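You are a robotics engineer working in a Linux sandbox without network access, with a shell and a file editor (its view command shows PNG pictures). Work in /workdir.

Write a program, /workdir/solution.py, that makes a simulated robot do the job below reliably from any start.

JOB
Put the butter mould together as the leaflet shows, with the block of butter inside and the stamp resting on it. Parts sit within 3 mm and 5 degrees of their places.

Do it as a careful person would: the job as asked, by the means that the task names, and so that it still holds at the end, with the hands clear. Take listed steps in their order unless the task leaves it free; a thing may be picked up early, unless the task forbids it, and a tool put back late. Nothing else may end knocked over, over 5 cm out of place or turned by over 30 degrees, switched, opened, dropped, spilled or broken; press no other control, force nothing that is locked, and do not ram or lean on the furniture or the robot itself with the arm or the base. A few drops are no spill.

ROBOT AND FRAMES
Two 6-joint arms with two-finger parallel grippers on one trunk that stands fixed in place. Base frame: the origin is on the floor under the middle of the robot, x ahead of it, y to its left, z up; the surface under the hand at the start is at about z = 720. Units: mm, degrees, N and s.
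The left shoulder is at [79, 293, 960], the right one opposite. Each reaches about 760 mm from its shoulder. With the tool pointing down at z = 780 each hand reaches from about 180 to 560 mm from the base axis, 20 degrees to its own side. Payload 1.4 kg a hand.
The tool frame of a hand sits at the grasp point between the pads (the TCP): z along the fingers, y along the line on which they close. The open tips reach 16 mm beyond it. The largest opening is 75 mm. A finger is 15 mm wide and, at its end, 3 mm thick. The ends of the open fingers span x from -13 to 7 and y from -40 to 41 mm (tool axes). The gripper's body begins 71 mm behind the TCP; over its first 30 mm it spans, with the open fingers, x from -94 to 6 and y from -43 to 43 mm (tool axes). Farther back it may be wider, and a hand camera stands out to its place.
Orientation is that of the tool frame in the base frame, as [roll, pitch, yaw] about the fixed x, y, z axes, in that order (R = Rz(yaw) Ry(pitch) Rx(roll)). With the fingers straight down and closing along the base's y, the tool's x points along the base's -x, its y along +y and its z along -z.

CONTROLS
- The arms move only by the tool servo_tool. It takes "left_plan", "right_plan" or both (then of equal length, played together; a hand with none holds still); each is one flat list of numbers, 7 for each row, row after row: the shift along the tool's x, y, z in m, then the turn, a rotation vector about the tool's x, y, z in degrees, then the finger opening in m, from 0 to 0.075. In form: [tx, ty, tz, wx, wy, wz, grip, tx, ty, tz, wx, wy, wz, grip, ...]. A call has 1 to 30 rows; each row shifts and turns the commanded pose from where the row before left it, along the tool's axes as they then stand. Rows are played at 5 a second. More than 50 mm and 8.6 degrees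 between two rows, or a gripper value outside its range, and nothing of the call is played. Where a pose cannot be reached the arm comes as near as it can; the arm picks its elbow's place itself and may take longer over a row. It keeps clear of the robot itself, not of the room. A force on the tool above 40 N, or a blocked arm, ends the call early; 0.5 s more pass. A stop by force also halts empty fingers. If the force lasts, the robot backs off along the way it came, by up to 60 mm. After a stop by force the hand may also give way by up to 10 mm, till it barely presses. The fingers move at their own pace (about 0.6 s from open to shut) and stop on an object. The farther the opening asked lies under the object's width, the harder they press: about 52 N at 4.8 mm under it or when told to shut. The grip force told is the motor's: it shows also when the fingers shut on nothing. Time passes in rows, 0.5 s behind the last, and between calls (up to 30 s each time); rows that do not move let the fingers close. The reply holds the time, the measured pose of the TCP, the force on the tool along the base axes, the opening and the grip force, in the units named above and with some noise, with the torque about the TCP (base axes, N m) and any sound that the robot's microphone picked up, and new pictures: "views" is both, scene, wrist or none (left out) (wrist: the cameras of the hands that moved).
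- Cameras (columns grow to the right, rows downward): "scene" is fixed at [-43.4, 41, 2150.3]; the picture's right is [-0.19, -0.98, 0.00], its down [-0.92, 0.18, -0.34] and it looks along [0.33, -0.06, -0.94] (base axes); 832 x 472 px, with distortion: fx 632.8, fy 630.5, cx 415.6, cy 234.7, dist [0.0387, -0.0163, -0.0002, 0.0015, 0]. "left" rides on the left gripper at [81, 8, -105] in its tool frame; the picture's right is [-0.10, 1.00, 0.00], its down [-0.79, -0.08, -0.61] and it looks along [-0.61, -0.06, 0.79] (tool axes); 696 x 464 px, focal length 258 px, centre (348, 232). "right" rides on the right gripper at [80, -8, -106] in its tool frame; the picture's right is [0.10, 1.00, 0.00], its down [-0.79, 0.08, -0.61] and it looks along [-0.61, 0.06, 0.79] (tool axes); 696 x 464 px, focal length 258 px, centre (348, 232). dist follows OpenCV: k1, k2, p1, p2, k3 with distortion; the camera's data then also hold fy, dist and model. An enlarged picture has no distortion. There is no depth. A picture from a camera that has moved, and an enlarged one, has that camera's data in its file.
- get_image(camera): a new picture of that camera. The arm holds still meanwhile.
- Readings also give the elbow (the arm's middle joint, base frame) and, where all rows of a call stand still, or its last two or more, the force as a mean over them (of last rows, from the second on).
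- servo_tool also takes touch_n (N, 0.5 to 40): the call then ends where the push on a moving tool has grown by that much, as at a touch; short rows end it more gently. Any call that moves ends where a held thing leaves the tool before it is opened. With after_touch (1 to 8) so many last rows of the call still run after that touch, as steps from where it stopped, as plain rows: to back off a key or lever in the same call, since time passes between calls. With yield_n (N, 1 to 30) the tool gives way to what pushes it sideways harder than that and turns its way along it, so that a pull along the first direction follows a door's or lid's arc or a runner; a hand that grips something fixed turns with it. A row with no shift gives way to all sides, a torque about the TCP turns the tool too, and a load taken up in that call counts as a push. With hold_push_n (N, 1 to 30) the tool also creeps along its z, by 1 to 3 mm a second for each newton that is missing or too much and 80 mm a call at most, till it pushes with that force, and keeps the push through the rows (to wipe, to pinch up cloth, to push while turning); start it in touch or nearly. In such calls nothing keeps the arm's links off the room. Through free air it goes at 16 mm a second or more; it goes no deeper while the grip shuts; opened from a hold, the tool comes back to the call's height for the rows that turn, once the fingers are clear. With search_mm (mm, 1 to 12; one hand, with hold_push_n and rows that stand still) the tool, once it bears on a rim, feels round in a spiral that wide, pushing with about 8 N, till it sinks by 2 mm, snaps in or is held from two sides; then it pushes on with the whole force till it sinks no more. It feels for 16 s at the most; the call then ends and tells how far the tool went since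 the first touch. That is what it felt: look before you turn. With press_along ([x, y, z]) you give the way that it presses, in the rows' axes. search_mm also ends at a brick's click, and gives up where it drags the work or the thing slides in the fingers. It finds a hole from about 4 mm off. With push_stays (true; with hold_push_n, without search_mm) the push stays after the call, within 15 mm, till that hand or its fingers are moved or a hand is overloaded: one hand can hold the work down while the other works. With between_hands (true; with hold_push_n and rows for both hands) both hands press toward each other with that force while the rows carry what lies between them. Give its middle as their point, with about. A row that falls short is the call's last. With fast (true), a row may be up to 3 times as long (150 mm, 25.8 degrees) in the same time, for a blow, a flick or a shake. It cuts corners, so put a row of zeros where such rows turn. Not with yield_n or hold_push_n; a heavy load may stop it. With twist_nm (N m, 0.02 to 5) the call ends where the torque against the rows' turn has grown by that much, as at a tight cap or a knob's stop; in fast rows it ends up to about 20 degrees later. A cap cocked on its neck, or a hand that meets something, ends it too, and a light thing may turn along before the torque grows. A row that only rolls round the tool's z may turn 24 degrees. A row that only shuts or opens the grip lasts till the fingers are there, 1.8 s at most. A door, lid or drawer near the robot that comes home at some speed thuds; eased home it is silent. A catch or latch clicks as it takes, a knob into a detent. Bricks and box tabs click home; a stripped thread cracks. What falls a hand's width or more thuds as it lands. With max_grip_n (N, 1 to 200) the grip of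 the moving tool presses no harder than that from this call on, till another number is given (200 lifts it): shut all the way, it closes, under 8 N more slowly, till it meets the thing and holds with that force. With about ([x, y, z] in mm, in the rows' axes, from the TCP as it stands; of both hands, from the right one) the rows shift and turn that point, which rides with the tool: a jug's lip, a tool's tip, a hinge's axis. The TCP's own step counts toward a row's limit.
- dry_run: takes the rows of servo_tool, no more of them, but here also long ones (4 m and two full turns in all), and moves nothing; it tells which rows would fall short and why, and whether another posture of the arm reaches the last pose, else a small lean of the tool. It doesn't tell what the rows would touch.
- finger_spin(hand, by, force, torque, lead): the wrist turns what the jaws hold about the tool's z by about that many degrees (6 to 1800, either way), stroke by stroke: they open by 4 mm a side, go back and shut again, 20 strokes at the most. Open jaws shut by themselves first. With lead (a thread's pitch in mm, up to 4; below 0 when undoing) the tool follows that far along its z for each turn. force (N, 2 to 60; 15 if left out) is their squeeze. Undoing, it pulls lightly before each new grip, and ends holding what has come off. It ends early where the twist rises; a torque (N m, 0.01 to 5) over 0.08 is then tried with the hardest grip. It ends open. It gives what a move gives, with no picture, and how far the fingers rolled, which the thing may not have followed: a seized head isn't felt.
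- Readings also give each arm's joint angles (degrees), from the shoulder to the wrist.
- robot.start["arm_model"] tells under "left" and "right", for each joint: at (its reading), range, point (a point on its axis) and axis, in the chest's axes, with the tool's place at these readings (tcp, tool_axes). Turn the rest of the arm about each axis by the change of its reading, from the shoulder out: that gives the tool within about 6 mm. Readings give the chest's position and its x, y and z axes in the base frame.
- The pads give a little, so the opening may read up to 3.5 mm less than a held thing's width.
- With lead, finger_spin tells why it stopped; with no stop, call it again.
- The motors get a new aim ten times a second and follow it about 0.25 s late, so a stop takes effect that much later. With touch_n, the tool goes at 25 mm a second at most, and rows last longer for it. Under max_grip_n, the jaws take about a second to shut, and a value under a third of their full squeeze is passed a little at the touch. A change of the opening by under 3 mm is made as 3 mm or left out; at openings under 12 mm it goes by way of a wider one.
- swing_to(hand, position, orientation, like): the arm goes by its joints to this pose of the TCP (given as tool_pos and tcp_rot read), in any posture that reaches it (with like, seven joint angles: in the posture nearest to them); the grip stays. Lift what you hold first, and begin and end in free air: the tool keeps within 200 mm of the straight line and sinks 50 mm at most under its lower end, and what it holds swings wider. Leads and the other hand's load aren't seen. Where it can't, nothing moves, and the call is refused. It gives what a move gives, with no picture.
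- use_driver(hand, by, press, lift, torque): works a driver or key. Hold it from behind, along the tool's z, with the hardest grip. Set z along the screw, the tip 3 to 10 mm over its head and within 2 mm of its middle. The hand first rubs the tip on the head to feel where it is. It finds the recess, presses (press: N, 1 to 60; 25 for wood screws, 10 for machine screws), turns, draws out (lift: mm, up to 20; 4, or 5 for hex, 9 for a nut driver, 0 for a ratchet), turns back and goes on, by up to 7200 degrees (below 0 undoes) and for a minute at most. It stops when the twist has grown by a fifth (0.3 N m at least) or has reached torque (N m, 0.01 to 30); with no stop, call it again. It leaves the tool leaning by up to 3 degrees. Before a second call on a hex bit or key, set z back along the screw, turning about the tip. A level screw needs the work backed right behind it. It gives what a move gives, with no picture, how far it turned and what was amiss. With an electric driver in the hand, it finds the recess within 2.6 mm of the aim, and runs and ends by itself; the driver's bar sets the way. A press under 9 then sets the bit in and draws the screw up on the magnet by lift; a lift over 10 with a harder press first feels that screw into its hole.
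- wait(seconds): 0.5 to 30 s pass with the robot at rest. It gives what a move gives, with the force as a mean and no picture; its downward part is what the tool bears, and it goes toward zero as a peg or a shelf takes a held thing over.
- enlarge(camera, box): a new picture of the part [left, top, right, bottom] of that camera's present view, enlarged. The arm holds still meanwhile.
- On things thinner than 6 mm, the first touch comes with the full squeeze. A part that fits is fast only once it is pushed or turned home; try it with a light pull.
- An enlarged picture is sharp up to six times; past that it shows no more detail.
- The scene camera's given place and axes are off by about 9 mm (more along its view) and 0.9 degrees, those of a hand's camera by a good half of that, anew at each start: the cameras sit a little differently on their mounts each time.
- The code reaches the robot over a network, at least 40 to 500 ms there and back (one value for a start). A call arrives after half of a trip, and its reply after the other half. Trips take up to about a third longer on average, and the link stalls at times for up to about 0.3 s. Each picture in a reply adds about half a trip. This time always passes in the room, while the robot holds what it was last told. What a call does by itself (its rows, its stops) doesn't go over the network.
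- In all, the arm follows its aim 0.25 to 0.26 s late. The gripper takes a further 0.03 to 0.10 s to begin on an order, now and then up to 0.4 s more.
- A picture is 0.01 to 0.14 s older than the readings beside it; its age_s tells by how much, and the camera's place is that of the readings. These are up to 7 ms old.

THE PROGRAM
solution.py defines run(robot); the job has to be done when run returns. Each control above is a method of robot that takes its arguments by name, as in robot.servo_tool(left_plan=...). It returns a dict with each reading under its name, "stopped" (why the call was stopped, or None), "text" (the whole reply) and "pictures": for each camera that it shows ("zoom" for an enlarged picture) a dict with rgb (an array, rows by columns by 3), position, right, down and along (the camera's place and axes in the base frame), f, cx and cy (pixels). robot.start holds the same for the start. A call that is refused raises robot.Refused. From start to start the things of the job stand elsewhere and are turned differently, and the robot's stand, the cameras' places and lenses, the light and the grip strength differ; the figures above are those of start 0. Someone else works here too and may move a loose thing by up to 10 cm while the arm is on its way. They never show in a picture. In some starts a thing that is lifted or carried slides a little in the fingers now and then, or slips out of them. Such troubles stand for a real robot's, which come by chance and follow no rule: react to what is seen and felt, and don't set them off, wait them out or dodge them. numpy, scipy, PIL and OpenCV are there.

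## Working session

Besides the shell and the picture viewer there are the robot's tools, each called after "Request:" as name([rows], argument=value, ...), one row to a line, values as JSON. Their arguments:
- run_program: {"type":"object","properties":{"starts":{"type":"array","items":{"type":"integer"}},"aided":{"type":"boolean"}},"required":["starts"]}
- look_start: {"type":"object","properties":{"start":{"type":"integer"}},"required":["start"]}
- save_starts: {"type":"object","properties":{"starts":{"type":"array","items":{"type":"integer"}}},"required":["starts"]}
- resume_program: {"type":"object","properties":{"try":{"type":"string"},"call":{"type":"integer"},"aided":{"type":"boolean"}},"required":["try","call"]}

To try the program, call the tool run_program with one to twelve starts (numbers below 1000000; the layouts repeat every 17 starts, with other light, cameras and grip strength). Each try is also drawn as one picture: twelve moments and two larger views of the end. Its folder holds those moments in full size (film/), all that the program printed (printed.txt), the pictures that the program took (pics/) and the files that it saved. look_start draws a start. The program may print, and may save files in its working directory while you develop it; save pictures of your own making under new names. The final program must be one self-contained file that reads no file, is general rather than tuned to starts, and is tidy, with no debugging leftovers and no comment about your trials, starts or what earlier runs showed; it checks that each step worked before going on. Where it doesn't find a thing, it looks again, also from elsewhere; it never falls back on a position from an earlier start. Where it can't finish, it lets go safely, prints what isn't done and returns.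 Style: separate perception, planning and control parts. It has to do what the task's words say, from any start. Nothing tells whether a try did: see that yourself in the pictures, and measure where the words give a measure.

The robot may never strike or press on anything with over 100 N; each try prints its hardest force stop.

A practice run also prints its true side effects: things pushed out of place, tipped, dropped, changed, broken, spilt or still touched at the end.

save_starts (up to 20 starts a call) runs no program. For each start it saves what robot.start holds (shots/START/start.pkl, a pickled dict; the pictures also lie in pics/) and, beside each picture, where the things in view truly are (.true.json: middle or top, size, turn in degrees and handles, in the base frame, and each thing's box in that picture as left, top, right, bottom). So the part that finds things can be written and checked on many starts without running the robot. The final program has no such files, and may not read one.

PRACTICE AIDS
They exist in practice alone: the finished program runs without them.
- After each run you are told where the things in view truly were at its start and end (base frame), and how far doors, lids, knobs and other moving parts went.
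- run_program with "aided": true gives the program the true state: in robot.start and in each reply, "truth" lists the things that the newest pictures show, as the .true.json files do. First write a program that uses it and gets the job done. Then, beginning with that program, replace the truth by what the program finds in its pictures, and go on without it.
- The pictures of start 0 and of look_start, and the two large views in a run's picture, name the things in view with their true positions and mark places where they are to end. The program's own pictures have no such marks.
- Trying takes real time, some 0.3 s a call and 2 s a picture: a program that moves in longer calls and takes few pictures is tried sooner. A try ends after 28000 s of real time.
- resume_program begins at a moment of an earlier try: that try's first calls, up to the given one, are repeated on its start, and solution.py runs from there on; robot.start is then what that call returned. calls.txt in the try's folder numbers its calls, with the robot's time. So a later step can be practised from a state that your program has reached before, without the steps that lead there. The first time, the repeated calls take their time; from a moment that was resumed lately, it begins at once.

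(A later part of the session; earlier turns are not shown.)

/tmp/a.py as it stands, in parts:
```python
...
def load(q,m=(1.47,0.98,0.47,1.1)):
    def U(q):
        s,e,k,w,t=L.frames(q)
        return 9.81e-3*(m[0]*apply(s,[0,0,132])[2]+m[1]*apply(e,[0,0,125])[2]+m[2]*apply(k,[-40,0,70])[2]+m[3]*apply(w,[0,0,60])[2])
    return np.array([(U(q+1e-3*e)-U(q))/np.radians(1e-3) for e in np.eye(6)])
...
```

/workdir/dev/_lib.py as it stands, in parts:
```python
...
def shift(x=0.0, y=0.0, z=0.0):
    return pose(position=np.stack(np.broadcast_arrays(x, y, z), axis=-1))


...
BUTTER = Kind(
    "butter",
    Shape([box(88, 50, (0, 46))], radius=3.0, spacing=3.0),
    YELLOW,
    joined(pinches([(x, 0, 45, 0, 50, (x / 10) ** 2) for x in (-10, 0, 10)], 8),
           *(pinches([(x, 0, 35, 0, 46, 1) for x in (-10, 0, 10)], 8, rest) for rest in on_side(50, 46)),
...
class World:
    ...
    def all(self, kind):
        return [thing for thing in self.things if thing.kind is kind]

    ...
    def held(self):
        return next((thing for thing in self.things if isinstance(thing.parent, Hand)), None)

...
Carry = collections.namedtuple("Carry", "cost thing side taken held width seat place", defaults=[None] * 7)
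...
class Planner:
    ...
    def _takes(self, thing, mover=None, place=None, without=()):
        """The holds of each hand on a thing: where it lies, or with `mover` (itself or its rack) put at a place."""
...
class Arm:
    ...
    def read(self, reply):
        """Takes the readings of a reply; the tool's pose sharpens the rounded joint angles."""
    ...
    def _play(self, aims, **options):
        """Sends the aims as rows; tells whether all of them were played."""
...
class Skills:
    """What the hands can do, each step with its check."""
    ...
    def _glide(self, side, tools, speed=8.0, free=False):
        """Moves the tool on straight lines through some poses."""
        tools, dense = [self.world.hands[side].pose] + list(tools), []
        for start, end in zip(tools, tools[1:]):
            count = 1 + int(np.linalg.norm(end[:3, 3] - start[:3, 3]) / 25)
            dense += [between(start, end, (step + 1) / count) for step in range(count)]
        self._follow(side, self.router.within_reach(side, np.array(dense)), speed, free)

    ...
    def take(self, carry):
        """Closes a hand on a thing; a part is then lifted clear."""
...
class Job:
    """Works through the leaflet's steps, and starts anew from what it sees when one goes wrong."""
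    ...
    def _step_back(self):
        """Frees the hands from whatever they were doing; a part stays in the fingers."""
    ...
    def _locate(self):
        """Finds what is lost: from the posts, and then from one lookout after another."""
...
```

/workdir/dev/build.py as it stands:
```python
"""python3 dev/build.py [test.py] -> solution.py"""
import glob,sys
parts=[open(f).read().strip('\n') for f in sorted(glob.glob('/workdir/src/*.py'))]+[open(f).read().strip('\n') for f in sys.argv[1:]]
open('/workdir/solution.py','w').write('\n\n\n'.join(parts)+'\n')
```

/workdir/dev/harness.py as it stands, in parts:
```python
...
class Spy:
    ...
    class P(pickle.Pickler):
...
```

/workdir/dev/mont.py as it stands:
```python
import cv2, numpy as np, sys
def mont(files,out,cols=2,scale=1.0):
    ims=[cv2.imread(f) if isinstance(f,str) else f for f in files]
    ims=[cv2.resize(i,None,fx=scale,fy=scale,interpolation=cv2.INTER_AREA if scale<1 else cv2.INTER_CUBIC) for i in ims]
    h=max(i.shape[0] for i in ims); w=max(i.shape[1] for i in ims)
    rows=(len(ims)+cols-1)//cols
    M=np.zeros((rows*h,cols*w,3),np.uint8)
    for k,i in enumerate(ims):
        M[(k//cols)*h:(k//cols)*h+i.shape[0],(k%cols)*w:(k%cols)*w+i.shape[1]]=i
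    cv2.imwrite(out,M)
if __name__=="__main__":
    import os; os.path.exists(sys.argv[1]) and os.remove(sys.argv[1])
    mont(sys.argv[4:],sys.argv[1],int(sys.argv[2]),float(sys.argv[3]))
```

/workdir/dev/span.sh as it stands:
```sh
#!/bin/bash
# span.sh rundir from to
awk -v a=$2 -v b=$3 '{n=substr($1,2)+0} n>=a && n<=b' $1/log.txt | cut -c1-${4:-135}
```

```bash
cd /workdir; python3 dev/mont.py /tmp/m.jpg 3 0.7 runs/023_start11/ov_{186,188,189,191,199,211}.jpg; python3 dev/mont.py /tmp/m2.jpg 3 0.7 $(for n in $(seq 129 146); do ls runs/023_start10/ov_$n.jpg; done | sed -n '1p;3p;5p;6p;8p;12p'); dev/span.sh runs/023_start10 236 300
```

```text
[236 440s]    look 111 r B=0.92 S=0.97 S=0.94 E=0.91 E=0.90 H=0.88 B(-5,3,0) H<1,-0,-0>
[236 440s]   REL [ 1.2  0.5 -0.  -0.1  0.2 -0.4] base [449.6   6.5] -117.0
[236 440s]  SEATED hoop
[236 440s] === PLAN butter left cost 2.1 [ 0.4 -0.5 51.7  3.9 30.   1. ] SEAT [0. 0.]
[241 458s]    look 112 l Bu=0.96 Bu(-3,0,1)
[243 460s]    look 113 l Bu=0.99 Bu(-2,1,1)
[246 466s]    look 114 l Bu=0.99 Bu(-2,1,1)
[250 473s]    look 115 l Bu=0.41 Bu(-0,-1,5)
[251 473s]    look 116 l Bu=0.79 Bu(-1,-0,3)
[251 473s]  taken, width 48.6 in hand [ 1.1 -1.  -3.  -0.8 -1.3 -0.2]
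[251 473s]  > deliver
[252 480s] STOP servo_tool stopped in row 26 (left hand): the held thing left the tool; the commanded pose is now the measured one []
[252 480s] MISHAP the butter left the fingers in travel
[252 480s]  > rise
[252 480s]  > rise
[257 487s]    look 117 s B=0.80 LR=0.78 S=0.69 S=0.90 SR=0.88 E=0.76 E=0.94 H=0.83 Lf=0.99 St=0.90 Sl=0.59 B(-6,3,0) Sl(-1,-0,-1)
[257 487s]    look 118 l B=0.70 LR=0.86 S=0.96 S=0.88 SR=0.87 E=0.89 E=0.94 H=0.96 Lf=1.00 St=0.92 Sl=0.56 B(-6,3,-0) Sl(-1,-0,-1)
[257 487s]    look 119 r B=0.90 LR=0.96 S=1.00 S=0.91 SR=0.95 E=0.97 E=1.00 H=0.99 Lf=0.80 St=0.73 Sl=0.64 B(-5,4,-0) Sl(-0,1,-1)
[260 487s]    look 120 s Bu=0.69 Bu(-2,0,-0)
[260 487s]    look 121 l Bu=0.37 Bu(-2,0,-0)
[260 487s]    look 122 r Bu=0.45 Bu(-2,0,-0)
[260 487s]    look 123 s Bu=0.99 Bu(-2,0,-0)
[260 487s]    look 124 l Bu=0.60 Bu(-2,0,-1)
[260 487s]    look 125 r Bu=0.94 Bu(-2,1,0)
[260 487s]  find butter True [ 333.6 -161.7  729.3] 175 tilt 17 (-2,1,0)
[260 487s]      ratings Ts64 Ts62 Ts71 Ts76 Ts75 Ts0 Ts0 Ts74
[260 487s]  survey 128 lost []
[260 487s] === PLAN butter left cost 1.4 [  3.  -0.  51.   0.   0. 180.] SEAT [0. 0.]
[264 507s]    look 129 l Bu=0.80 Bu(-3,-1,-0)
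[266 509s]    look 130 l Bu=0.89 Bu(-4,-2,-0)
[273 523s]    look 131 l Bu=0.93 Bu(-4,-2,-1)
[277 532s] MISHAP the fingers did not close on the butter in take
[277 532s]  > rise
[278 536s]  > rise
[278 536s] === PLAN butter right cost 2.3 [  4.   -0.   50.4  15.7  -0.  179.3] SEAT [0. 0.]
[283 550s]    look 132 r Bu=0.36 Bu(-5,-5,0)
[284 550s]    look 133 r Bu=0.53 Bu(-2,-0,1)
[286 553s]    look 134 r Bu=0.59 Bu(-2,0,-1)
[287 553s]    look 135 r Bu=0.52 Bu(1,0,-3)
[290 559s]    look 136 r Bu=0.12 Bu(1,0,-3)
[291 559s]    look 137 r Bu=0.54 Bu(2,-1,-4)
[294 566s] MISHAP the fingers did not close on the butter in take
[294 566s]  > rise
[294 566s]  > rise
[295 571s] === PLAN butter left cost 3.7 [  3.    0.4  51.    0.    6.3 179.9] SEAT [0. 0.]
[300 584s]    look 138 l Bu=0.76 Bu(0,-3,-11)
```

View /tmp/m.jpg

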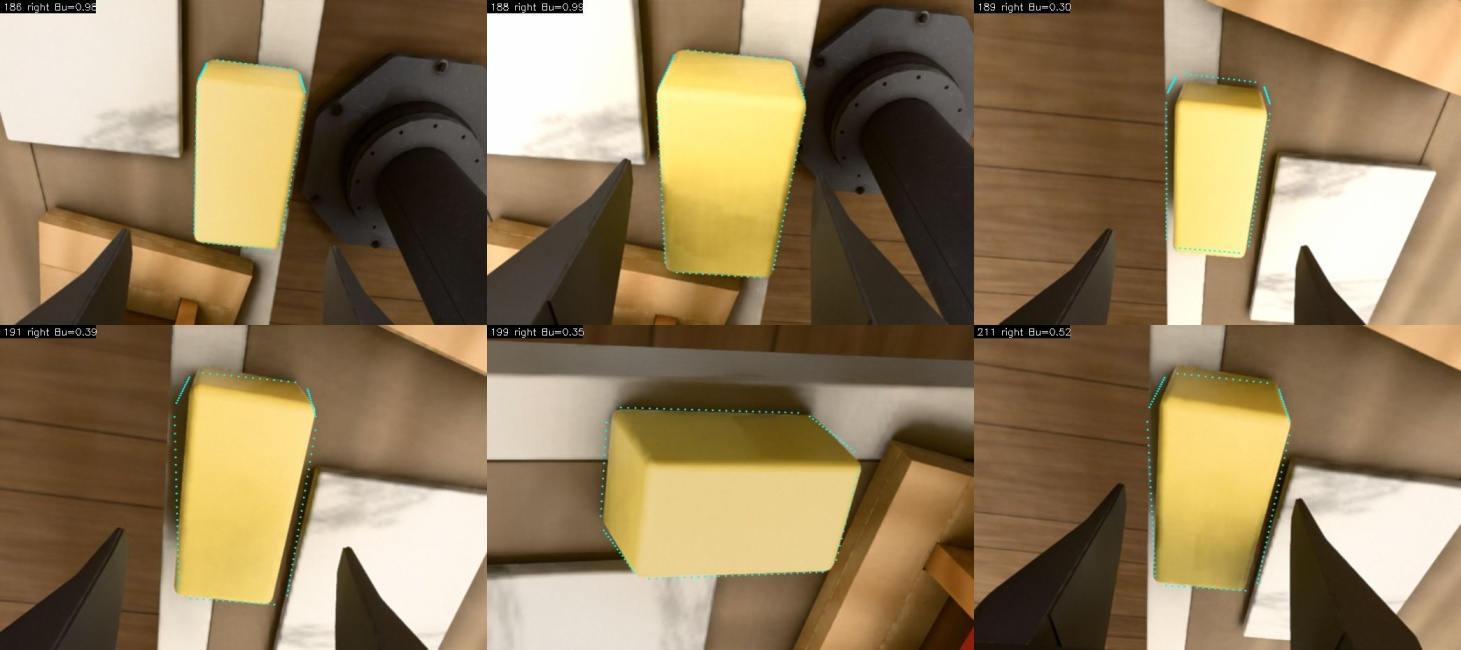

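View /tmp/m2.jpg

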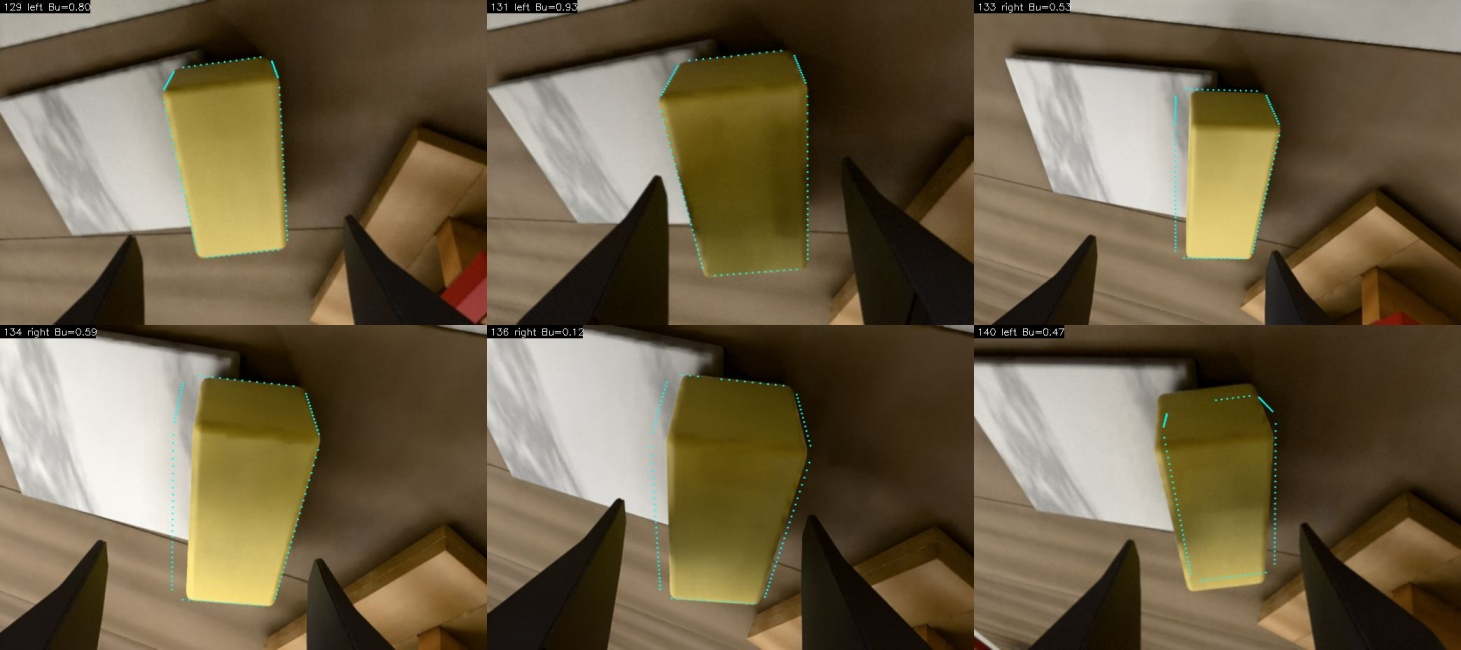

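```bash
cd /workdir; grep -h -A0 "taken, width 4" runs/0[12]*_*/log.txt | wc -l; grep "taken, width 4" runs/0[12]*_*/log.txt | cut -c1-130
```

```text
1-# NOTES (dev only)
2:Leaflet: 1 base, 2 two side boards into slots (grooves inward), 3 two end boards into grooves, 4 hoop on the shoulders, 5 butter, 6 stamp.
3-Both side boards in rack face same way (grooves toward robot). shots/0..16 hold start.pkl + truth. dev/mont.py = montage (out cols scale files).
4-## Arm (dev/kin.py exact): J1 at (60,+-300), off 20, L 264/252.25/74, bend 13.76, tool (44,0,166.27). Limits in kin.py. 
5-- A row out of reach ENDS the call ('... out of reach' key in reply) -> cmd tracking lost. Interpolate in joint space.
--
39
runs/014_start1/log.txt:[210 419s]  taken, width 48.0 in hand [ 0.6 -0.8 -4.9 -0.8 -2.2 -0.8]
runs/014_start1/log.txt:[273 553s]  taken, width 48.0 in hand [ 4.4 -0.3 -1.3 -0.1 -2.  -0.7]
runs/015_start3/log.txt:[337 588s]  taken, width 47.8 in hand [-1.6  0.3 -0.8  0.2  0.1 -0.2]
runs/015_start3/log.txt:[362 643s]  taken, width 49.4 in hand [-6.9  4.3 -6.5  6.5  2.7 -1.4]
runs/015_start5/log.txt:[265 478s]  taken, width 46.2 in hand [-1.6 -0.3 -3.5 -0.2  1.1 -0. ]
runs/015_start6/log.txt:[376 714s]  taken, width 46.0 in hand [ 0.7 -0.1 -3.8 -0.   0.7 -0. ]
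runs/022_start0/log.txt:[282 534s]  taken, width 47.2 in hand [1.3 0.1 0.7 0.1 0.4 0.1]
runs/022_start10/log.txt:[338 670s]  taken, width 46.2 in hand [ 0.7 -0.1  5.5 -0.2 -0.8  0.1]
runs/022_start2/log.txt:[475 918s]  taken, width 48.0 in hand [-0.2  0.1  1.8  0.1  1.3 -0.1]
runs/022_start3/log.txt:[284 495s]  taken, width 47.2 in hand [ 0.5  0.   0.5  0.  -1.6 -0. ]
runs/022_start4/log.txt:[300 579s]  taken, width 45.6 in hand [ 2.  -0.1  2.7 -0.2 -2.   0.1]
runs/022_start7/log.txt:[383 726s]  taken, width 47.9 in hand [-0.4  0.   3.1  0.1  0.9  0.3]
runs/022_start8/log.txt:[315 620s]  taken, width 47.7 in hand [-1.2  0.   0.5 -0.   1.1  0. ]
runs/023_start10/log.txt:[251 473s]  taken, width 48.6 in hand [ 1.1 -1.  -3.  -0.8 -1.3 -0.2]
runs/023_start2/log.txt:[447 860s]  taken, width 48.0 in hand [-0.   0.2  1.6  0.2  1.6 -0.2]
runs/023_start3/log.txt:[344 618s]  taken, width 47.8 in hand [ 0.8  0.  -0.8  0.  -1.4  0. ]
runs/023_start3/log.txt:[369 661s]  taken, width 47.8 in hand [-1.  -0.   0.5 -0.   1.  -0. ]
runs/023_start5/log.txt:[244 430s]  taken, width 46.2 in hand [-0.5  0.   2.3 -0.   0.5 -0. ]
runs/023_start6/log.txt:[260 501s]  taken, width 47.8 in hand [-1.3 -0.  -0.9 -0.   0.9 -0. ]
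runs/023_start9/log.txt:[282 527s]  taken, width 47.2 in hand [-0.5  0.1 -0.3  0.1 -0.2 -0. ]
```

```bash
cd /workdir; python3 - <<'E'
import json,glob
for f in sorted(glob.glob('shots/0/pics/*.true.json')+glob.glob('shots/0/*.true.json'))[:3]:
    for t in (lambda d:d if isinstance(d,list) else d.get('things',d))(json.load(open(f))):
        if 'butter' in t['name'] or 'pail' in t['name']: print(t)
E
cat > dev/t_grip.py <<'E'
class Stop(BaseException): pass
def run(robot):
    job=Job(Spy(robot)); job._step_back(); job._locate(); w,P,S=job.world,job.planner,job.skills
    b=w.all(BUTTER)[0]; takes=P._takes(b)
    side=min(takes,key=lambda s:takes[s].cost.min()); h=takes[side]; i=h.cost.argmin()
    c=Carry(0,b,side,h.taken[i],h.held[i],h.width[i]); arm=S.arms[side]
    def rows(op,n=1,**k):
        t=arm.reply['time_s']; arm.opening=op; arm._play([arm.aim]*n,**k)
        print(' op %.1f n%d %s -> w %.1f f %.1f dt %.1f'%(op,n,k.get('max_grip_n',''),arm.width,arm.reply[side+'_grasp_force'],arm.reply['time_s']-t))
    g=Skills._grip
    def grip(s,side,opening,force=200.):
        if opening>0: return g(s,side,opening,force)
        rows(58); rows(54)
        for op in (51,50,49.5,49,48.5,49,49.5,50):
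            rows(op,max_grip_n=6); rows(op); rows(55)
        print('shut')
        for f in (2,3,5):
            rows(0,max_grip_n=f); rows(0); rows(0,max_grip_n=f); rows(54,max_grip_n=200)
        raise Stop()
    Skills._grip=grip
    try: S.take(c)
    except Stop: pass
E
python3 dev/build.py dev/harness.py dev/t_grip.py
```

```text
{'name': 'butter mould base', 'centre': [416.0, -8.0, 731.0], 'size': [230.0, 140.0, 22.0], 'yaw': -6.0, 'tilt': 0, 'foot_top_z': [720.0, 742.0], 'box': [116, 87, 273, 252]}
{'name': 'block of cold butter', 'centre': [334.0, -241.0, 753.0], 'size': [88.0, 50.0, 46.0], 'yaw': 93.0, 'tilt': 0, 'foot_top_z': [730.0, 776.0], 'box': [0, 113, 54, 170]}
{'name': 'butter stamp', 'centre': [504.0, -473.0, 749.0], 'size': [91.0, 52.0, 58.0], 'yaw': 121.0, 'tilt': 0, 'foot_top_z': [720.0, 778.0], 'box': [0, 244, 6, 255]}
{'name': 'butter slab', 'centre': [358.0, -213.0, 725.0], 'size': [140.0, 100.0, 10.0], 'yaw': -100.0, 'tilt': 0, 'foot_top_z': [720.0, 730.0], 'box': [0, 111, 123, 193]}
{'name': 'butter mould base', 'centre': [416.0, -8.0, 731.0], 'size': [230.0, 140.0, 22.0], 'yaw': -6.0, 'tilt': 0, 'foot_top_z': [720.0, 742.0], 'box': [322, 134, 444, 269]}
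{'name': 'block of cold butter', 'centre': [334.0, -241.0, 753.0], 'size': [88.0, 50.0, 46.0], 'yaw': 93.0, 'tilt': 0, 'foot_top_z': [730.0, 776.0], 'box': [174, 130, 258, 180]}
{'name': 'butter stamp', 'centre': [504.0, -473.0, 749.0], 'size': [91.0, 52.0, 58.0], 'yaw': 121.0, 'tilt': 0, 'foot_top_z': [720.0, 778.0], 'box': [71, 206, 139, 253]}
{'name': 'butter slab', 'centre': [358.0, -213.0, 725.0], 'size': [140.0, 100.0, 10.0], 'yaw': -100.0, 'tilt': 0, 'foot_top_z': [720.0, 730.0], 'box': [197, 118, 300, 205]}
{'name': 'butter mould base', 'centre': [416.0, -8.0, 731.0], 'size': [230.0, 140.0, 22.0], 'yaw': -6.0, 'tilt': 0, 'foot_top_z': [720.0, 742.0], 'box': [360, 206, 426, 303]}
{'name': 'block of cold butter', 'centre': [334.0, -241.0, 753.0], 'size': [88.0, 50.0, 46.0], 'yaw': 93.0, 'tilt': 0, 'foot_top_z': [730.0, 776.0], 'box': [478, 256, 513, 282]}
{'name': 'butter stamp', 'centre': [504.0, -473.0, 749.0], 'size': [91.0, 52.0, 58.0], 'yaw': 121.0, 'tilt': 0, 'foot_top_z': [720.0, 778.0], 'box': [550, 168, 592, 206]}
{'name': 'butter slab', 'centre': [358.0, -213.0, 725.0], 'size': [140.0, 100.0, 10.0], 'yaw': -100.0, 'tilt': 0, 'foot_top_z': [720.0, 730.0], 'box': [453, 254, 513, 282]}
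```

Request:
run_program(starts=[11,10,0], aided=true)

```text
start 11: the program ran to its end; ended at 74 s after 65 calls; force stops 0; side effects: none; picture: runs/024_start11/film.png
truly, at the start (base frame, mm): butter mould base middle [530.0, -119.0, 731.0], turned -121.0 degrees; grooved side board middle [691.0, 196.0, 763.0], turned -68.0 degrees; dark end board middle [497.0, 142.0, 758.0], turned -91.0 degrees; grooved side board middle [617.0, 165.0, 763.0], turned -68.0 degrees; dark end board middle [498.0, 202.0, 758.0], turned -91.0 degrees; mould hoop middle [605.0, -445.0, 728.0], turned -83.0 degrees; block of cold butter middle [359.0, -274.0, 743.0], turned 88.0 degrees; butter stamp middle [475.0, -516.0, 749.0], turned -91.0 degrees; butter slab middle [444.0, -338.0, 725.0], turned -92.0 degrees; short board rack middle [498.0, 172.0, 732.0], turned -1.0 degrees
truly, at the end (base frame, mm): butter mould base middle [530.0, -119.0, 731.0], turned -121.0 degrees; grooved side board middle [691.0, 196.0, 763.0], turned -68.0 degrees; dark end board middle [497.0, 142.0, 758.0], turned -91.0 degrees; grooved side board middle [617.0, 165.0, 763.0], turned -68.0 degrees; dark end board middle [498.0, 202.0, 758.0], turned -91.0 degrees; mould hoop middle [605.0, -445.0, 728.0], turned -83.0 degrees; block of cold butter middle [356.0, -274.0, 743.0], turned 88.0 degrees; butter stamp middle [475.0, -516.0, 749.0], turned -91.0 degrees; butter slab middle [444.0, -338.0, 725.0], turned -92.0 degrees; short board rack middle [498.0, 172.0, 732.0], turned -1.0 degrees
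 op 58.0 n1  -> w 58.1 f 0.1 dt 1.4
 op 54.0 n1  -> w 54.0 f 0.1 dt 1.5
 op 51.0 n1 6 -> w 50.9 f 0.1 dt 1.4
 op 51.0 n1  -> w 50.9 f 0.1 dt 0.9
 op 55.0 n1  -> w 55.1 f 0.2 dt 0.9
 op 50.0 n1 6 -> w 50.9 f 0.0 dt 0.9
 op 50.0 n1  -> w 50.9 f 0.0 dt 0.9
 op 55.0 n1  -> w 55.1 f 0.1 dt 1.4
 op 49.5 n1 6 -> w 50.9 f 0.1 dt 1.1
 op 49.5 n1  -> w 50.9 f 0.2 dt 0.9
 op 55.0 n1  -> w 55.1 f 0.0 dt 1.0
 op 49.0 n1 6 -> w 49.0 f 1.4 dt 1.0
 op 49.0 n1  -> w 49.0 f 0.9 dt 1.0
 op 55.0 n1  -> w 55.1 f 0.1 dt 1.1
 op 48.5 n1 6 -> w 48.6 f 1.9 dt 1.1
 op 48.5 n1  -> w 48.6 f 3.0 dt 0.9
 op 55.0 n1  -> w 54.7 f 0.1 dt 1.1
 op 49.0 n1 6 -> w 48.3 f 3.5 dt 1.1
 op 49.0 n1  -> w 48.3 f 3.6 dt 0.9
 op 55.0 n1  -> w 55.1 f 0.1 dt 0.9
 op 49.5 n1 6 -> w 49.8 f 0.5 dt 0.9
 op 49.5 n1  -> w 49.8 f 0.9 dt 0.9
 op 55.0 n1  -> w 54.7 f 0.1 dt 1.1
 op 50.0 n1 6 -> w 49.0 f 2.2 dt 1.1
 op 50.0 n1  -> w 49.0 f 1.9 dt 0.9
 op 55.0 n1  -> w 55.1 f 0.1 dt 1.1
shut
 op 0.0 n1 2 -> w 49.4 f 1.4 dt 1.4
 op 0.0 n1  -> w 48.6 f 2.1 dt 1.5
 op 0.0 n1 2 -> w 48.6 f 2.3 dt 0.9
 op 54.0 n1 200 -> w 53.6 f 0.0 dt 1.1
 op 0.0 n1 3 -> w 48.3 f 3.1 dt 1.3
 op 0.0 n1  -> w 48.3 f 2.5 dt 1.0
 op 0.0 n1 3 -> w 48.3 f 3.2 dt 0.9
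 op 54.0 n1 200 -> w 54.3 f 0.1 dt 0.9
 op 0.0 n1 5 -> w 47.1 f 7.0 dt 1.1
 op 0.0 n1  -> w 47.1 f 6.8 dt 0.9
 op 0.0 n1 5 -> w 47.1 f 7.5 dt 0.9
 op 54.0 n1 200 -> w 54.0 f 0.2 dt 1.1

start 10: the program ran to its end; ended at 88 s after 65 calls; force stops 0; side effects: none; picture: runs/024_start10/film.png
truly, at the start (base frame, mm): butter mould base middle [456.0, 2.0, 731.0], turned -119.0 degrees; grooved side board middle [535.0, 302.0, 763.0], turned -85.0 degrees; dark end board middle [351.0, 225.0, 758.0], turned -82.0 degrees; grooved side board middle [455.0, 296.0, 763.0], turned -85.0 degrees; dark end board middle [343.0, 284.0, 758.0], turned -82.0 degrees; mould hoop middle [490.0, -351.0, 728.0], turned 87.0 degrees; block of cold butter middle [346.0, -190.0, 753.0], turned 8.0 degrees; butter stamp middle [300.0, -522.0, 749.0], turned -165.0 degrees; butter slab middle [337.0, -236.0, 725.0], turned -89.0 degrees; short board rack middle [347.0, 255.0, 732.0], turned 8.0 degrees; long board rack middle [495.0, 299.0, 732.0], turned -85.0 degrees
truly, at the end (base frame, mm): butter mould base middle [456.0, 2.0, 731.0], turned -119.0 degrees; grooved side board middle [535.0, 302.0, 763.0], turned -85.0 degrees; dark end board middle [351.0, 225.0, 758.0], turned -82.0 degrees; grooved side board middle [455.0, 296.0, 763.0], turned -85.0 degrees; dark end board middle [343.0, 284.0, 758.0], turned -82.0 degrees; mould hoop middle [490.0, -351.0, 728.0], turned 87.0 degrees; block of cold butter middle [347.0, -191.0, 753.0], turned 8.0 degrees; butter stamp middle [300.0, -522.0, 749.0], turned -165.0 degrees; butter slab middle [337.0, -236.0, 725.0], turned -89.0 degrees; short board rack middle [347.0, 255.0, 732.0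], turned 8.0 degrees; long board rack middle [495.0, 299.0, 732.0], turned -85.0 degrees; butter mould leaflet middle [776.0, -94.0, 853.0], turned -82.0 degrees
 op 58.0 n1  -> w 57.9 f 0.1 dt 1.6
 op 54.0 n1  -> w 54.1 f 0.1 dt 1.4
 op 51.0 n1 6 -> w 49.9 f 0.3 dt 1.4
 op 51.0 n1  -> w 49.9 f 0.2 dt 0.9
 op 55.0 n1  -> w 55.0 f 0.2 dt 1.0
 op 50.0 n1 6 -> w 49.3 f 1.7 dt 1.1
 op 50.0 n1  -> w 49.3 f 1.0 dt 1.0
 op 55.0 n1  -> w 55.2 f 0.0 dt 0.9
 op 49.5 n1 6 -> w 49.4 f 1.0 dt 0.9
 op 49.5 n1  -> w 49.4 f 0.8 dt 1.0
 op 55.0 n1  -> w 55.4 f 0.1 dt 1.1
 op 49.0 n1 6 -> w 48.8 f 2.5 dt 0.9
 op 49.0 n1  -> w 48.8 f 2.6 dt 0.9
 op 55.0 n1  -> w 54.7 f 0.0 dt 1.2
 op 48.5 n1 6 -> w 48.3 f 2.9 dt 1.1
 op 48.5 n1  -> w 48.3 f 3.5 dt 1.0
 op 55.0 n1  -> w 55.4 f 0.2 dt 0.9
 op 49.0 n1 6 -> w 47.7 f 5.3 dt 1.1
 op 49.0 n1  -> w 47.7 f 5.6 dt 1.0
 op 55.0 n1  -> w 54.7 f 0.1 dt 1.1
 op 49.5 n1 6 -> w 49.0 f 1.6 dt 1.1
 op 49.5 n1  -> w 49.0 f 1.7 dt 1.0
 op 55.0 n1  -> w 55.0 f 0.0 dt 1.1
 op 50.0 n1 6 -> w 51.0 f 0.1 dt 1.0
 op 50.0 n1  -> w 51.0 f 0.0 dt 0.9
 op 55.0 n1  -> w 55.0 f 0.0 dt 1.4
shut
 op 0.0 n1 2 -> w 48.5 f 3.6 dt 1.4
 op 0.0 n1  -> w 48.5 f 2.7 dt 0.9
 op 0.0 n1 2 -> w 48.5 f 3.1 dt 0.9
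 op 54.0 n1 200 -> w 53.4 f 0.0 dt 1.0
 op 0.0 n1 3 -> w 47.7 f 5.5 dt 1.3
 op 0.0 n1  -> w 47.7 f 5.4 dt 0.9
 op 0.0 n1 3 -> w 47.7 f 4.8 dt 0.9
 op 54.0 n1 200 -> w 53.8 f 0.1 dt 1.0
 op 0.0 n1 5 -> w 48.3 f 3.8 dt 1.3
 op 0.0 n1  -> w 48.3 f 3.2 dt 0.9
 op 0.0 n1 5 -> w 48.3 f 3.5 dt 1.0
 op 54.0 n1 200 -> w 54.2 f 0.1 dt 1.1

start 0: the program ran to its end; ended at 81 s after 64 calls; force stops 0; side effects: none; picture: runs/024_start0/film.png
truly, at the start (base frame, mm): butter mould base middle [416.0, -8.0, 731.0], turned -6.0 degrees; grooved side board middle [656.0, 289.0, 763.0], turned -67.0 degrees; dark end board middle [369.0, 131.0, 758.0], turned -116.0 degrees; grooved side board middle [582.0, 258.0, 763.0], turned -67.0 degrees; dark end board middle [395.0, 185.0, 758.0], turned -116.0 degrees; mould hoop middle [563.0, -204.0, 728.0], turned -105.0 degrees; block of cold butter middle [334.0, -241.0, 753.0], turned 93.0 degrees; butter stamp middle [504.0, -473.0, 749.0], turned 121.0 degrees; short board rack middle [382.0, 158.0, 732.0], turned -26.0 degrees; butter slab middle [358.0, -213.0, 725.0], turned -100.0 degrees; long board rack middle [619.0, 273.0, 732.0], turned -67.0 degrees
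truly, at the end (base frame, mm): butter mould base middle [416.0, -8.0, 731.0], turned -6.0 degrees; grooved side board middle [656.0, 289.0, 763.0], turned -67.0 degrees; dark end board middle [369.0, 131.0, 758.0], turned -116.0 degrees; grooved side board middle [582.0, 258.0, 763.0], turned -67.0 degrees; dark end board middle [395.0, 185.0, 758.0], turned -116.0 degrees; mould hoop middle [563.0, -204.0, 728.0], turned -105.0 degrees; block of cold butter middle [333.0, -241.0, 753.0], turned 93.0 degrees; butter stamp middle [504.0, -473.0, 749.0], turned 121.0 degrees; butter slab middle [358.0, -213.0, 725.0], turned -100.0 degrees; short board rack middle [382.0, 158.0, 732.0], turned -26.0 degrees; long board rack middle [619.0, 273.0, 732.0], turned -67.0 degrees
 op 58.0 n1  -> w 58.0 f 0.1 dt 1.5
 op 54.0 n1  -> w 54.0 f 0.1 dt 1.4
 op 51.0 n1 6 -> w 51.1 f 0.0 dt 1.0
 op 51.0 n1  -> w 51.1 f 0.0 dt 0.9
 op 55.0 n1  -> w 55.1 f 0.0 dt 1.4
 op 50.0 n1 6 -> w 51.1 f 0.1 dt 1.2
 op 50.0 n1  -> w 51.1 f 0.0 dt 0.9
 op 55.0 n1  -> w 55.1 f 0.1 dt 1.5
 op 49.5 n1 6 -> w 51.1 f 0.2 dt 0.9
 op 49.5 n1  -> w 51.1 f 0.1 dt 0.9
 op 55.0 n1  -> w 55.1 f 0.1 dt 1.5
 op 49.0 n1 6 -> w 48.2 f 0.1 dt 1.3
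 op 49.0 n1  -> w 48.6 f 0.1 dt 1.0
 op 55.0 n1  -> w 54.4 f 0.0 dt 0.9
 op 48.5 n1 6 -> w 47.5 f 0.1 dt 1.5
 op 48.5 n1  -> w 47.5 f 0.1 dt 0.9
 op 55.0 n1  -> w 54.4 f 0.1 dt 1.0
 op 49.0 n1 6 -> w 48.6 f 0.1 dt 1.1
 op 49.0 n1  -> w 48.6 f 0.0 dt 1.0
 op 55.0 n1  -> w 54.4 f 0.0 dt 1.1
 op 49.5 n1 6 -> w 50.4 f 0.1 dt 1.1
 op 49.5 n1  -> w 50.4 f 0.1 dt 1.0
 op 55.0 n1  -> w 54.4 f 0.0 dt 1.1
 op 50.0 n1 6 -> w 51.5 f 0.1 dt 1.1
 op 50.0 n1  -> w 51.5 f 0.0 dt 1.0
 op 55.0 n1  -> w 54.4 f 0.1 dt 1.4
shut
 op 0.0 n1 2 -> w 45.4 f 4.2 dt 1.5
 op 0.0 n1  -> w 45.4 f 4.4 dt 1.0
 op 0.0 n1 2 -> w 45.4 f 4.5 dt 0.9
 op 54.0 n1 200 -> w 54.4 f 0.0 dt 1.2
 op 0.0 n1 3 -> w 45.4 f 4.5 dt 1.5
 op 0.0 n1  -> w 45.4 f 4.4 dt 0.9
 op 0.0 n1 3 -> w 45.4 f 4.6 dt 1.0
 op 54.0 n1 200 -> w 54.4 f 0.0 dt 1.1
 op 0.0 n1 5 -> w 45.4 f 4.6 dt 1.6
 op 0.0 n1  -> w 45.4 f 4.3 dt 0.9
 op 0.0 n1 5 -> w 45.0 f 4.6 dt 0.9
 op 54.0 n1 200 -> w 54.0 f 0.0 dt 1.1
```

```bash
cd /workdir; cat > dev/t_grip.py <<'E'
class Stop(BaseException): pass
def run(robot):
    job=Job(Spy(robot)); job._step_back(); job._locate(); w,P,S=job.world,job.planner,job.skills
    b=w.all(BUTTER)[0]; takes=P._takes(b)
    side=min(takes,key=lambda s:takes[s].cost.min()); h=takes[side]; i=h.cost.argmin()
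    c=Carry(0,b,side,h.taken[i],h.held[i],h.width[i]); arm=S.arms[side]
    def rows(op,f=None,n=1):
        arm.opening=op; arm._play([arm.aim]*n,**({'max_grip_n':f} if f else {}))
        return '%.1f/%.1f'%(arm.width,arm.reply[side+'_grasp_force'])
    g=Skills._grip
    def grip(s,side,opening,force=200.):
        if opening>0: return g(s,side,opening,force)
        for st,f in ((56,2),(56,3),(75,2),(75,3)):
            o=[]
            for _ in range(3): rows(st,200); o.append(rows(0,f)+' '+rows(0))
            print(st,f,' | '.join(o))
        rows(56,200); print('raise',[rows(0,f) for f in (2,3,3.5,4,4.5,5)])
        rows(75,200); print('old',[rows(0,5,3) for _ in range(3)])
        raise Stop()
    Skills._grip=grip
    try: S.take(c)
    except Stop: pass
E
python3 dev/build.py dev/harness.py dev/t_grip.py
```

```text
(no output)
```

Request:
run_program(starts=[11,10,4,5], aided=true)

```text
start 11: the program ran to its end; ended at 100 s after 74 calls; force stops 0; side effects: bm butter broken; bm butter is still touched; picture: runs/025_start11/film.png
truly, at the start (base frame, mm): butter mould base middle [530.0, -119.0, 731.0], turned -121.0 degrees; grooved side board middle [691.0, 196.0, 763.0], turned -68.0 degrees; dark end board middle [497.0, 142.0, 758.0], turned -91.0 degrees; grooved side board middle [617.0, 165.0, 763.0], turned -68.0 degrees; dark end board middle [498.0, 202.0, 758.0], turned -91.0 degrees; mould hoop middle [605.0, -445.0, 728.0], turned -83.0 degrees; block of cold butter middle [359.0, -274.0, 743.0], turned 88.0 degrees; butter stamp middle [475.0, -516.0, 749.0], turned -91.0 degrees; butter slab middle [444.0, -338.0, 725.0], turned -92.0 degrees; short board rack middle [498.0, 172.0, 732.0], turned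 -1.0 degrees
truly, at the end (base frame, mm): butter mould base middle [530.0, -119.0, 731.0], turned -121.0 degrees; grooved side board middle [691.0, 196.0, 763.0], turned -68.0 degrees; dark end board middle [497.0, 142.0, 758.0], turned -91.0 degrees; grooved side board middle [617.0, 165.0, 763.0], turned -68.0 degrees; dark end board middle [498.0, 202.0, 758.0], turned -91.0 degrees; mould hoop middle [605.0, -445.0, 728.0], turned -83.0 degrees; block of cold butter middle [357.0, -273.0, 743.0], turned 87.0 degrees; butter stamp middle [475.0, -516.0, 749.0], turned -91.0 degrees; butter slab middle [444.0, -338.0, 725.0], turned -92.0 degrees; short board rack middle [498.0, 172.0, 732.0], turned -1.0 degrees
56 2 49.0/1.5 49.0/1.2 | 46.7/8.9 44.8/7.1 | 45.2/5.2 45.2/5.0
56 3 45.2/5.5 45.2/5.3 | 45.2/4.4 45.2/5.0 | 45.2/4.7 45.2/4.8
75 2 45.6/3.4 45.6/3.9 | 47.1/1.9 47.1/1.3 | 45.6/3.4 45.6/3.6
75 3 45.2/4.7 45.2/3.9 | 46.0/3.4 46.0/3.2 | 45.6/3.7 45.6/4.0
raise ['46.7/1.0', '42.9/0.6', '42.2/7.3', '42.2/7.8', '42.2/7.3', '42.2/8.0']
old ['42.9/4.9', '42.9/4.5', '42.9/5.5']

start 10: the program ran to its end; ended at 114 s after 74 calls; force stops 0; side effects: bm butter broken; bm butter is still touched; picture: runs/025_start10/film.png
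truly, at the start (base frame, mm): butter mould base middle [456.0, 2.0, 731.0], turned -119.0 degrees; grooved side board middle [535.0, 302.0, 763.0], turned -85.0 degrees; dark end board middle [351.0, 225.0, 758.0], turned -82.0 degrees; grooved side board middle [455.0, 296.0, 763.0], turned -85.0 degrees; dark end board middle [343.0, 284.0, 758.0], turned -82.0 degrees; mould hoop middle [490.0, -351.0, 728.0], turned 87.0 degrees; block of cold butter middle [346.0, -190.0, 753.0], turned 8.0 degrees; butter stamp middle [300.0, -522.0, 749.0], turned -165.0 degrees; butter slab middle [337.0, -236.0, 725.0], turned -89.0 degrees; short board rack middle [347.0, 255.0, 732.0], turned 8.0 degrees; long board rack middle [495.0, 299.0, 732.0], turned -85.0 degrees
truly, at the end (base frame, mm): butter mould base middle [456.0, 2.0, 731.0], turned -119.0 degrees; grooved side board middle [535.0, 302.0, 763.0], turned -85.0 degrees; dark end board middle [351.0, 225.0, 758.0], turned -82.0 degrees; grooved side board middle [455.0, 296.0, 763.0], turned -85.0 degrees; dark end board middle [343.0, 284.0, 758.0], turned -82.0 degrees; mould hoop middle [490.0, -351.0, 728.0], turned 87.0 degrees; block of cold butter middle [347.0, -192.0, 753.0], turned 9.0 degrees; butter stamp middle [300.0, -522.0, 749.0], turned -165.0 degrees; butter slab middle [337.0, -236.0, 725.0], turned -89.0 degrees; short board rack middle [347.0, 255.0, 732.0], turned 8.0 degrees; long board rack middle [495.0, 299.0, 732.0], turned -85.0 degrees; butter mould leaflet middle [776.0, -94.0, 853.0], turned -82.0 degrees
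56 2 49.3/1.1 49.3/1.7 | 46.2/21.6 46.7/6.0 | 46.4/8.6 44.2/6.8
56 3 45.0/3.9 45.0/4.2 | 44.8/5.3 44.8/5.1 | 44.6/5.6 44.6/4.9
75 2 44.6/5.2 44.6/4.7 | 45.3/3.4 45.3/3.7 | 45.4/2.8 45.4/2.3
75 3 45.4/2.6 45.4/3.6 | 45.4/2.9 45.4/2.9 | 45.4/2.8 45.4/2.9
raise ['45.3/3.4', '45.1/3.6', '45.1/3.7', '45.1/3.5', '45.1/3.4', '45.1/2.7']
old ['42.9/19.3', '43.2/8.1', '43.2/8.2']

start 4: the program ran to its end; ended at 113 s after 74 calls; force stops 0; side effects: bm butter is still touched; picture: runs/025_start4/film.png
truly, at the start (base frame, mm): butter mould base middle [485.0, 19.0, 731.0], turned 172.0 degrees; grooved side board middle [608.0, 262.0, 763.0], turned -100.0 degrees; dark end board middle [397.0, 165.0, 758.0], turned -58.0 degrees; grooved side board middle [530.0, 276.0, 763.0], turned -100.0 degrees; dark end board middle [366.0, 216.0, 758.0], turned -58.0 degrees; mould hoop middle [553.0, -147.0, 728.0], turned -2.0 degrees; block of cold butter middle [488.0, -282.0, 743.0], turned 58.0 degrees; butter stamp middle [404.0, -434.0, 749.0], turned -43.0 degrees; butter slab middle [397.0, -194.0, 725.0], turned -89.0 degrees; short board rack middle [382.0, 190.0, 732.0], turned 32.0 degrees; long board rack middle [569.0, 269.0, 732.0], turned -100.0 degrees
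truly, at the end (base frame, mm): butter mould base middle [485.0, 19.0, 731.0], turned 172.0 degrees; grooved side board middle [608.0, 262.0, 763.0], turned -100.0 degrees; dark end board middle [397.0, 165.0, 758.0], turned -58.0 degrees; grooved side board middle [530.0, 276.0, 763.0], turned -100.0 degrees; dark end board middle [366.0, 216.0, 758.0], turned -58.0 degrees; mould hoop middle [553.0, -147.0, 728.0], turned -2.0 degrees; block of cold butter middle [486.0, -280.0, 743.0], turned 58.0 degrees; butter stamp middle [404.0, -434.0, 749.0], turned -43.0 degrees; butter slab middle [397.0, -194.0, 725.0], turned -89.0 degrees; short board rack middle [382.0, 190.0, 732.0], turned 32.0 degrees; long board rack middle [569.0, 269.0, 732.0], turned -100.0 degrees; whey pail middle [884.0, -471.0, 790.0], turned -89.0 degrees
56 2 49.1/1.3 49.1/1.9 | 47.2/8.6 44.5/15.9 | 46.4/4.0 46.0/4.2
56 3 45.6/6.6 45.6/5.8 | 47.2/2.2 47.2/2.6 | 46.4/3.4 46.4/4.1
75 2 47.2/1.9 47.2/2.5 | 46.0/4.7 46.0/5.0 | 47.2/1.4 47.2/1.9
75 3 46.0/4.5 46.0/4.3 | 46.0/4.6 46.0/5.1 | 46.0/4.7 46.0/4.6
raise ['47.2/1.7', '44.1/3.6', '45.2/6.1', '45.2/6.9', '45.2/6.7', '45.2/7.7']
old ['45.6/5.1', '45.6/4.6', '45.6/4.7']

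start 5: the program ran to its end; ended at 108 s after 76 calls; force stops 0; side effects: bm butter is still touched; picture: runs/025_start5/film.png
truly, at the start (base frame, mm): butter mould base middle [434.0, 125.0, 731.0], turned -170.0 degrees; grooved side board middle [540.0, 369.0, 763.0], turned -62.0 degrees; dark end board middle [358.0, 270.0, 758.0], turned -90.0 degrees; grooved side board middle [470.0, 331.0, 763.0], turned -62.0 degrees; dark end board middle [358.0, 330.0, 758.0], turned -90.0 degrees; mould hoop middle [562.0, -239.0, 728.0], turned 94.0 degrees; block of cold butter middle [492.0, -31.0, 743.0], turned -79.0 degrees; butter stamp middle [400.0, -344.0, 749.0], turned 103.0 degrees; short board rack middle [358.0, 300.0, 732.0], turned 0.0 degrees; butter slab middle [381.0, -191.0, 725.0], turned -85.0 degrees; long board rack middle [505.0, 350.0, 732.0], turned -62.0 degrees
truly, at the end (base frame, mm): butter mould base middle [434.0, 125.0, 731.0], turned -170.0 degrees; grooved side board middle [540.0, 369.0, 763.0], turned -62.0 degrees; dark end board middle [358.0, 270.0, 758.0], turned -90.0 degrees; grooved side board middle [470.0, 331.0, 763.0], turned -62.0 degrees; dark end board middle [358.0, 330.0, 758.0], turned -90.0 degrees; mould hoop middle [562.0, -239.0, 728.0], turned 94.0 degrees; block of cold butter middle [492.0, -30.0, 743.0], turned -79.0 degrees; butter stamp middle [400.0, -344.0, 749.0], turned 103.0 degrees; butter slab middle [381.0, -191.0, 725.0], turned -85.0 degrees; butter mould leaflet middle [758.0, 68.0, 853.0], turned -79.0 degrees; short board rack middle [358.0, 300.0, 732.0], turned 0.0 degrees; long board rack middle [505.0, 350.0, 732.0], turned -62.0 degrees
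56 2 47.7/4.2 47.7/4.3 | 49.0/1.4 49.0/1.8 | 46.8/8.9 45.0/6.4
56 3 46.8/2.4 46.8/2.4 | 44.0/20.8 45.0/7.0 | 45.3/6.0 45.0/5.4
75 2 45.6/3.8 45.6/4.5 | 46.8/1.9 44.0/13.1 | 45.6/4.3 45.6/4.7
75 3 45.6/4.8 45.6/3.9 | 45.0/6.1 45.0/6.4 | 45.3/5.6 45.3/5.5
raise ['46.5/2.3', '46.5/1.5', '43.4/18.9', '44.6/6.6', '44.6/6.4', '44.6/6.5']
old ['45.0/5.4', '45.0/5.3', '45.0/5.6']
```

```bash
cd /workdir; python3 - <<'E'
s=open('dev/t_grip.py').read()
a=s.index("        for st,f in"); b=s.index("        raise Stop()")
s=s[:a]+'''        print([rows(op,200) for op in (68,62,57,53)])
        print([(rows(53),'%.1f>'%op+rows(op))[1] for op in (49.2,48.8,48.4,48.0,47.6,48.0,48.4,48.8,48.4,48.4)])
        print([(rows(75),'%.1f>'%op+rows(op))[1] for op in (48.4,48.4)])
        S._glide(side,[shift(z=30)@w.hands[side].pose],6); print('lifted',rows(48.4))
        S._glide(side,[shift(x=60,z=60)@w.hands[side].pose,w.hands[side].pose],30); print('moved',rows(48.4))
'''+s[b:]
open('dev/t_grip.py','w').write(s)
E
python3 dev/build.py dev/harness.py dev/t_grip.py
```

```text
(no output)
```

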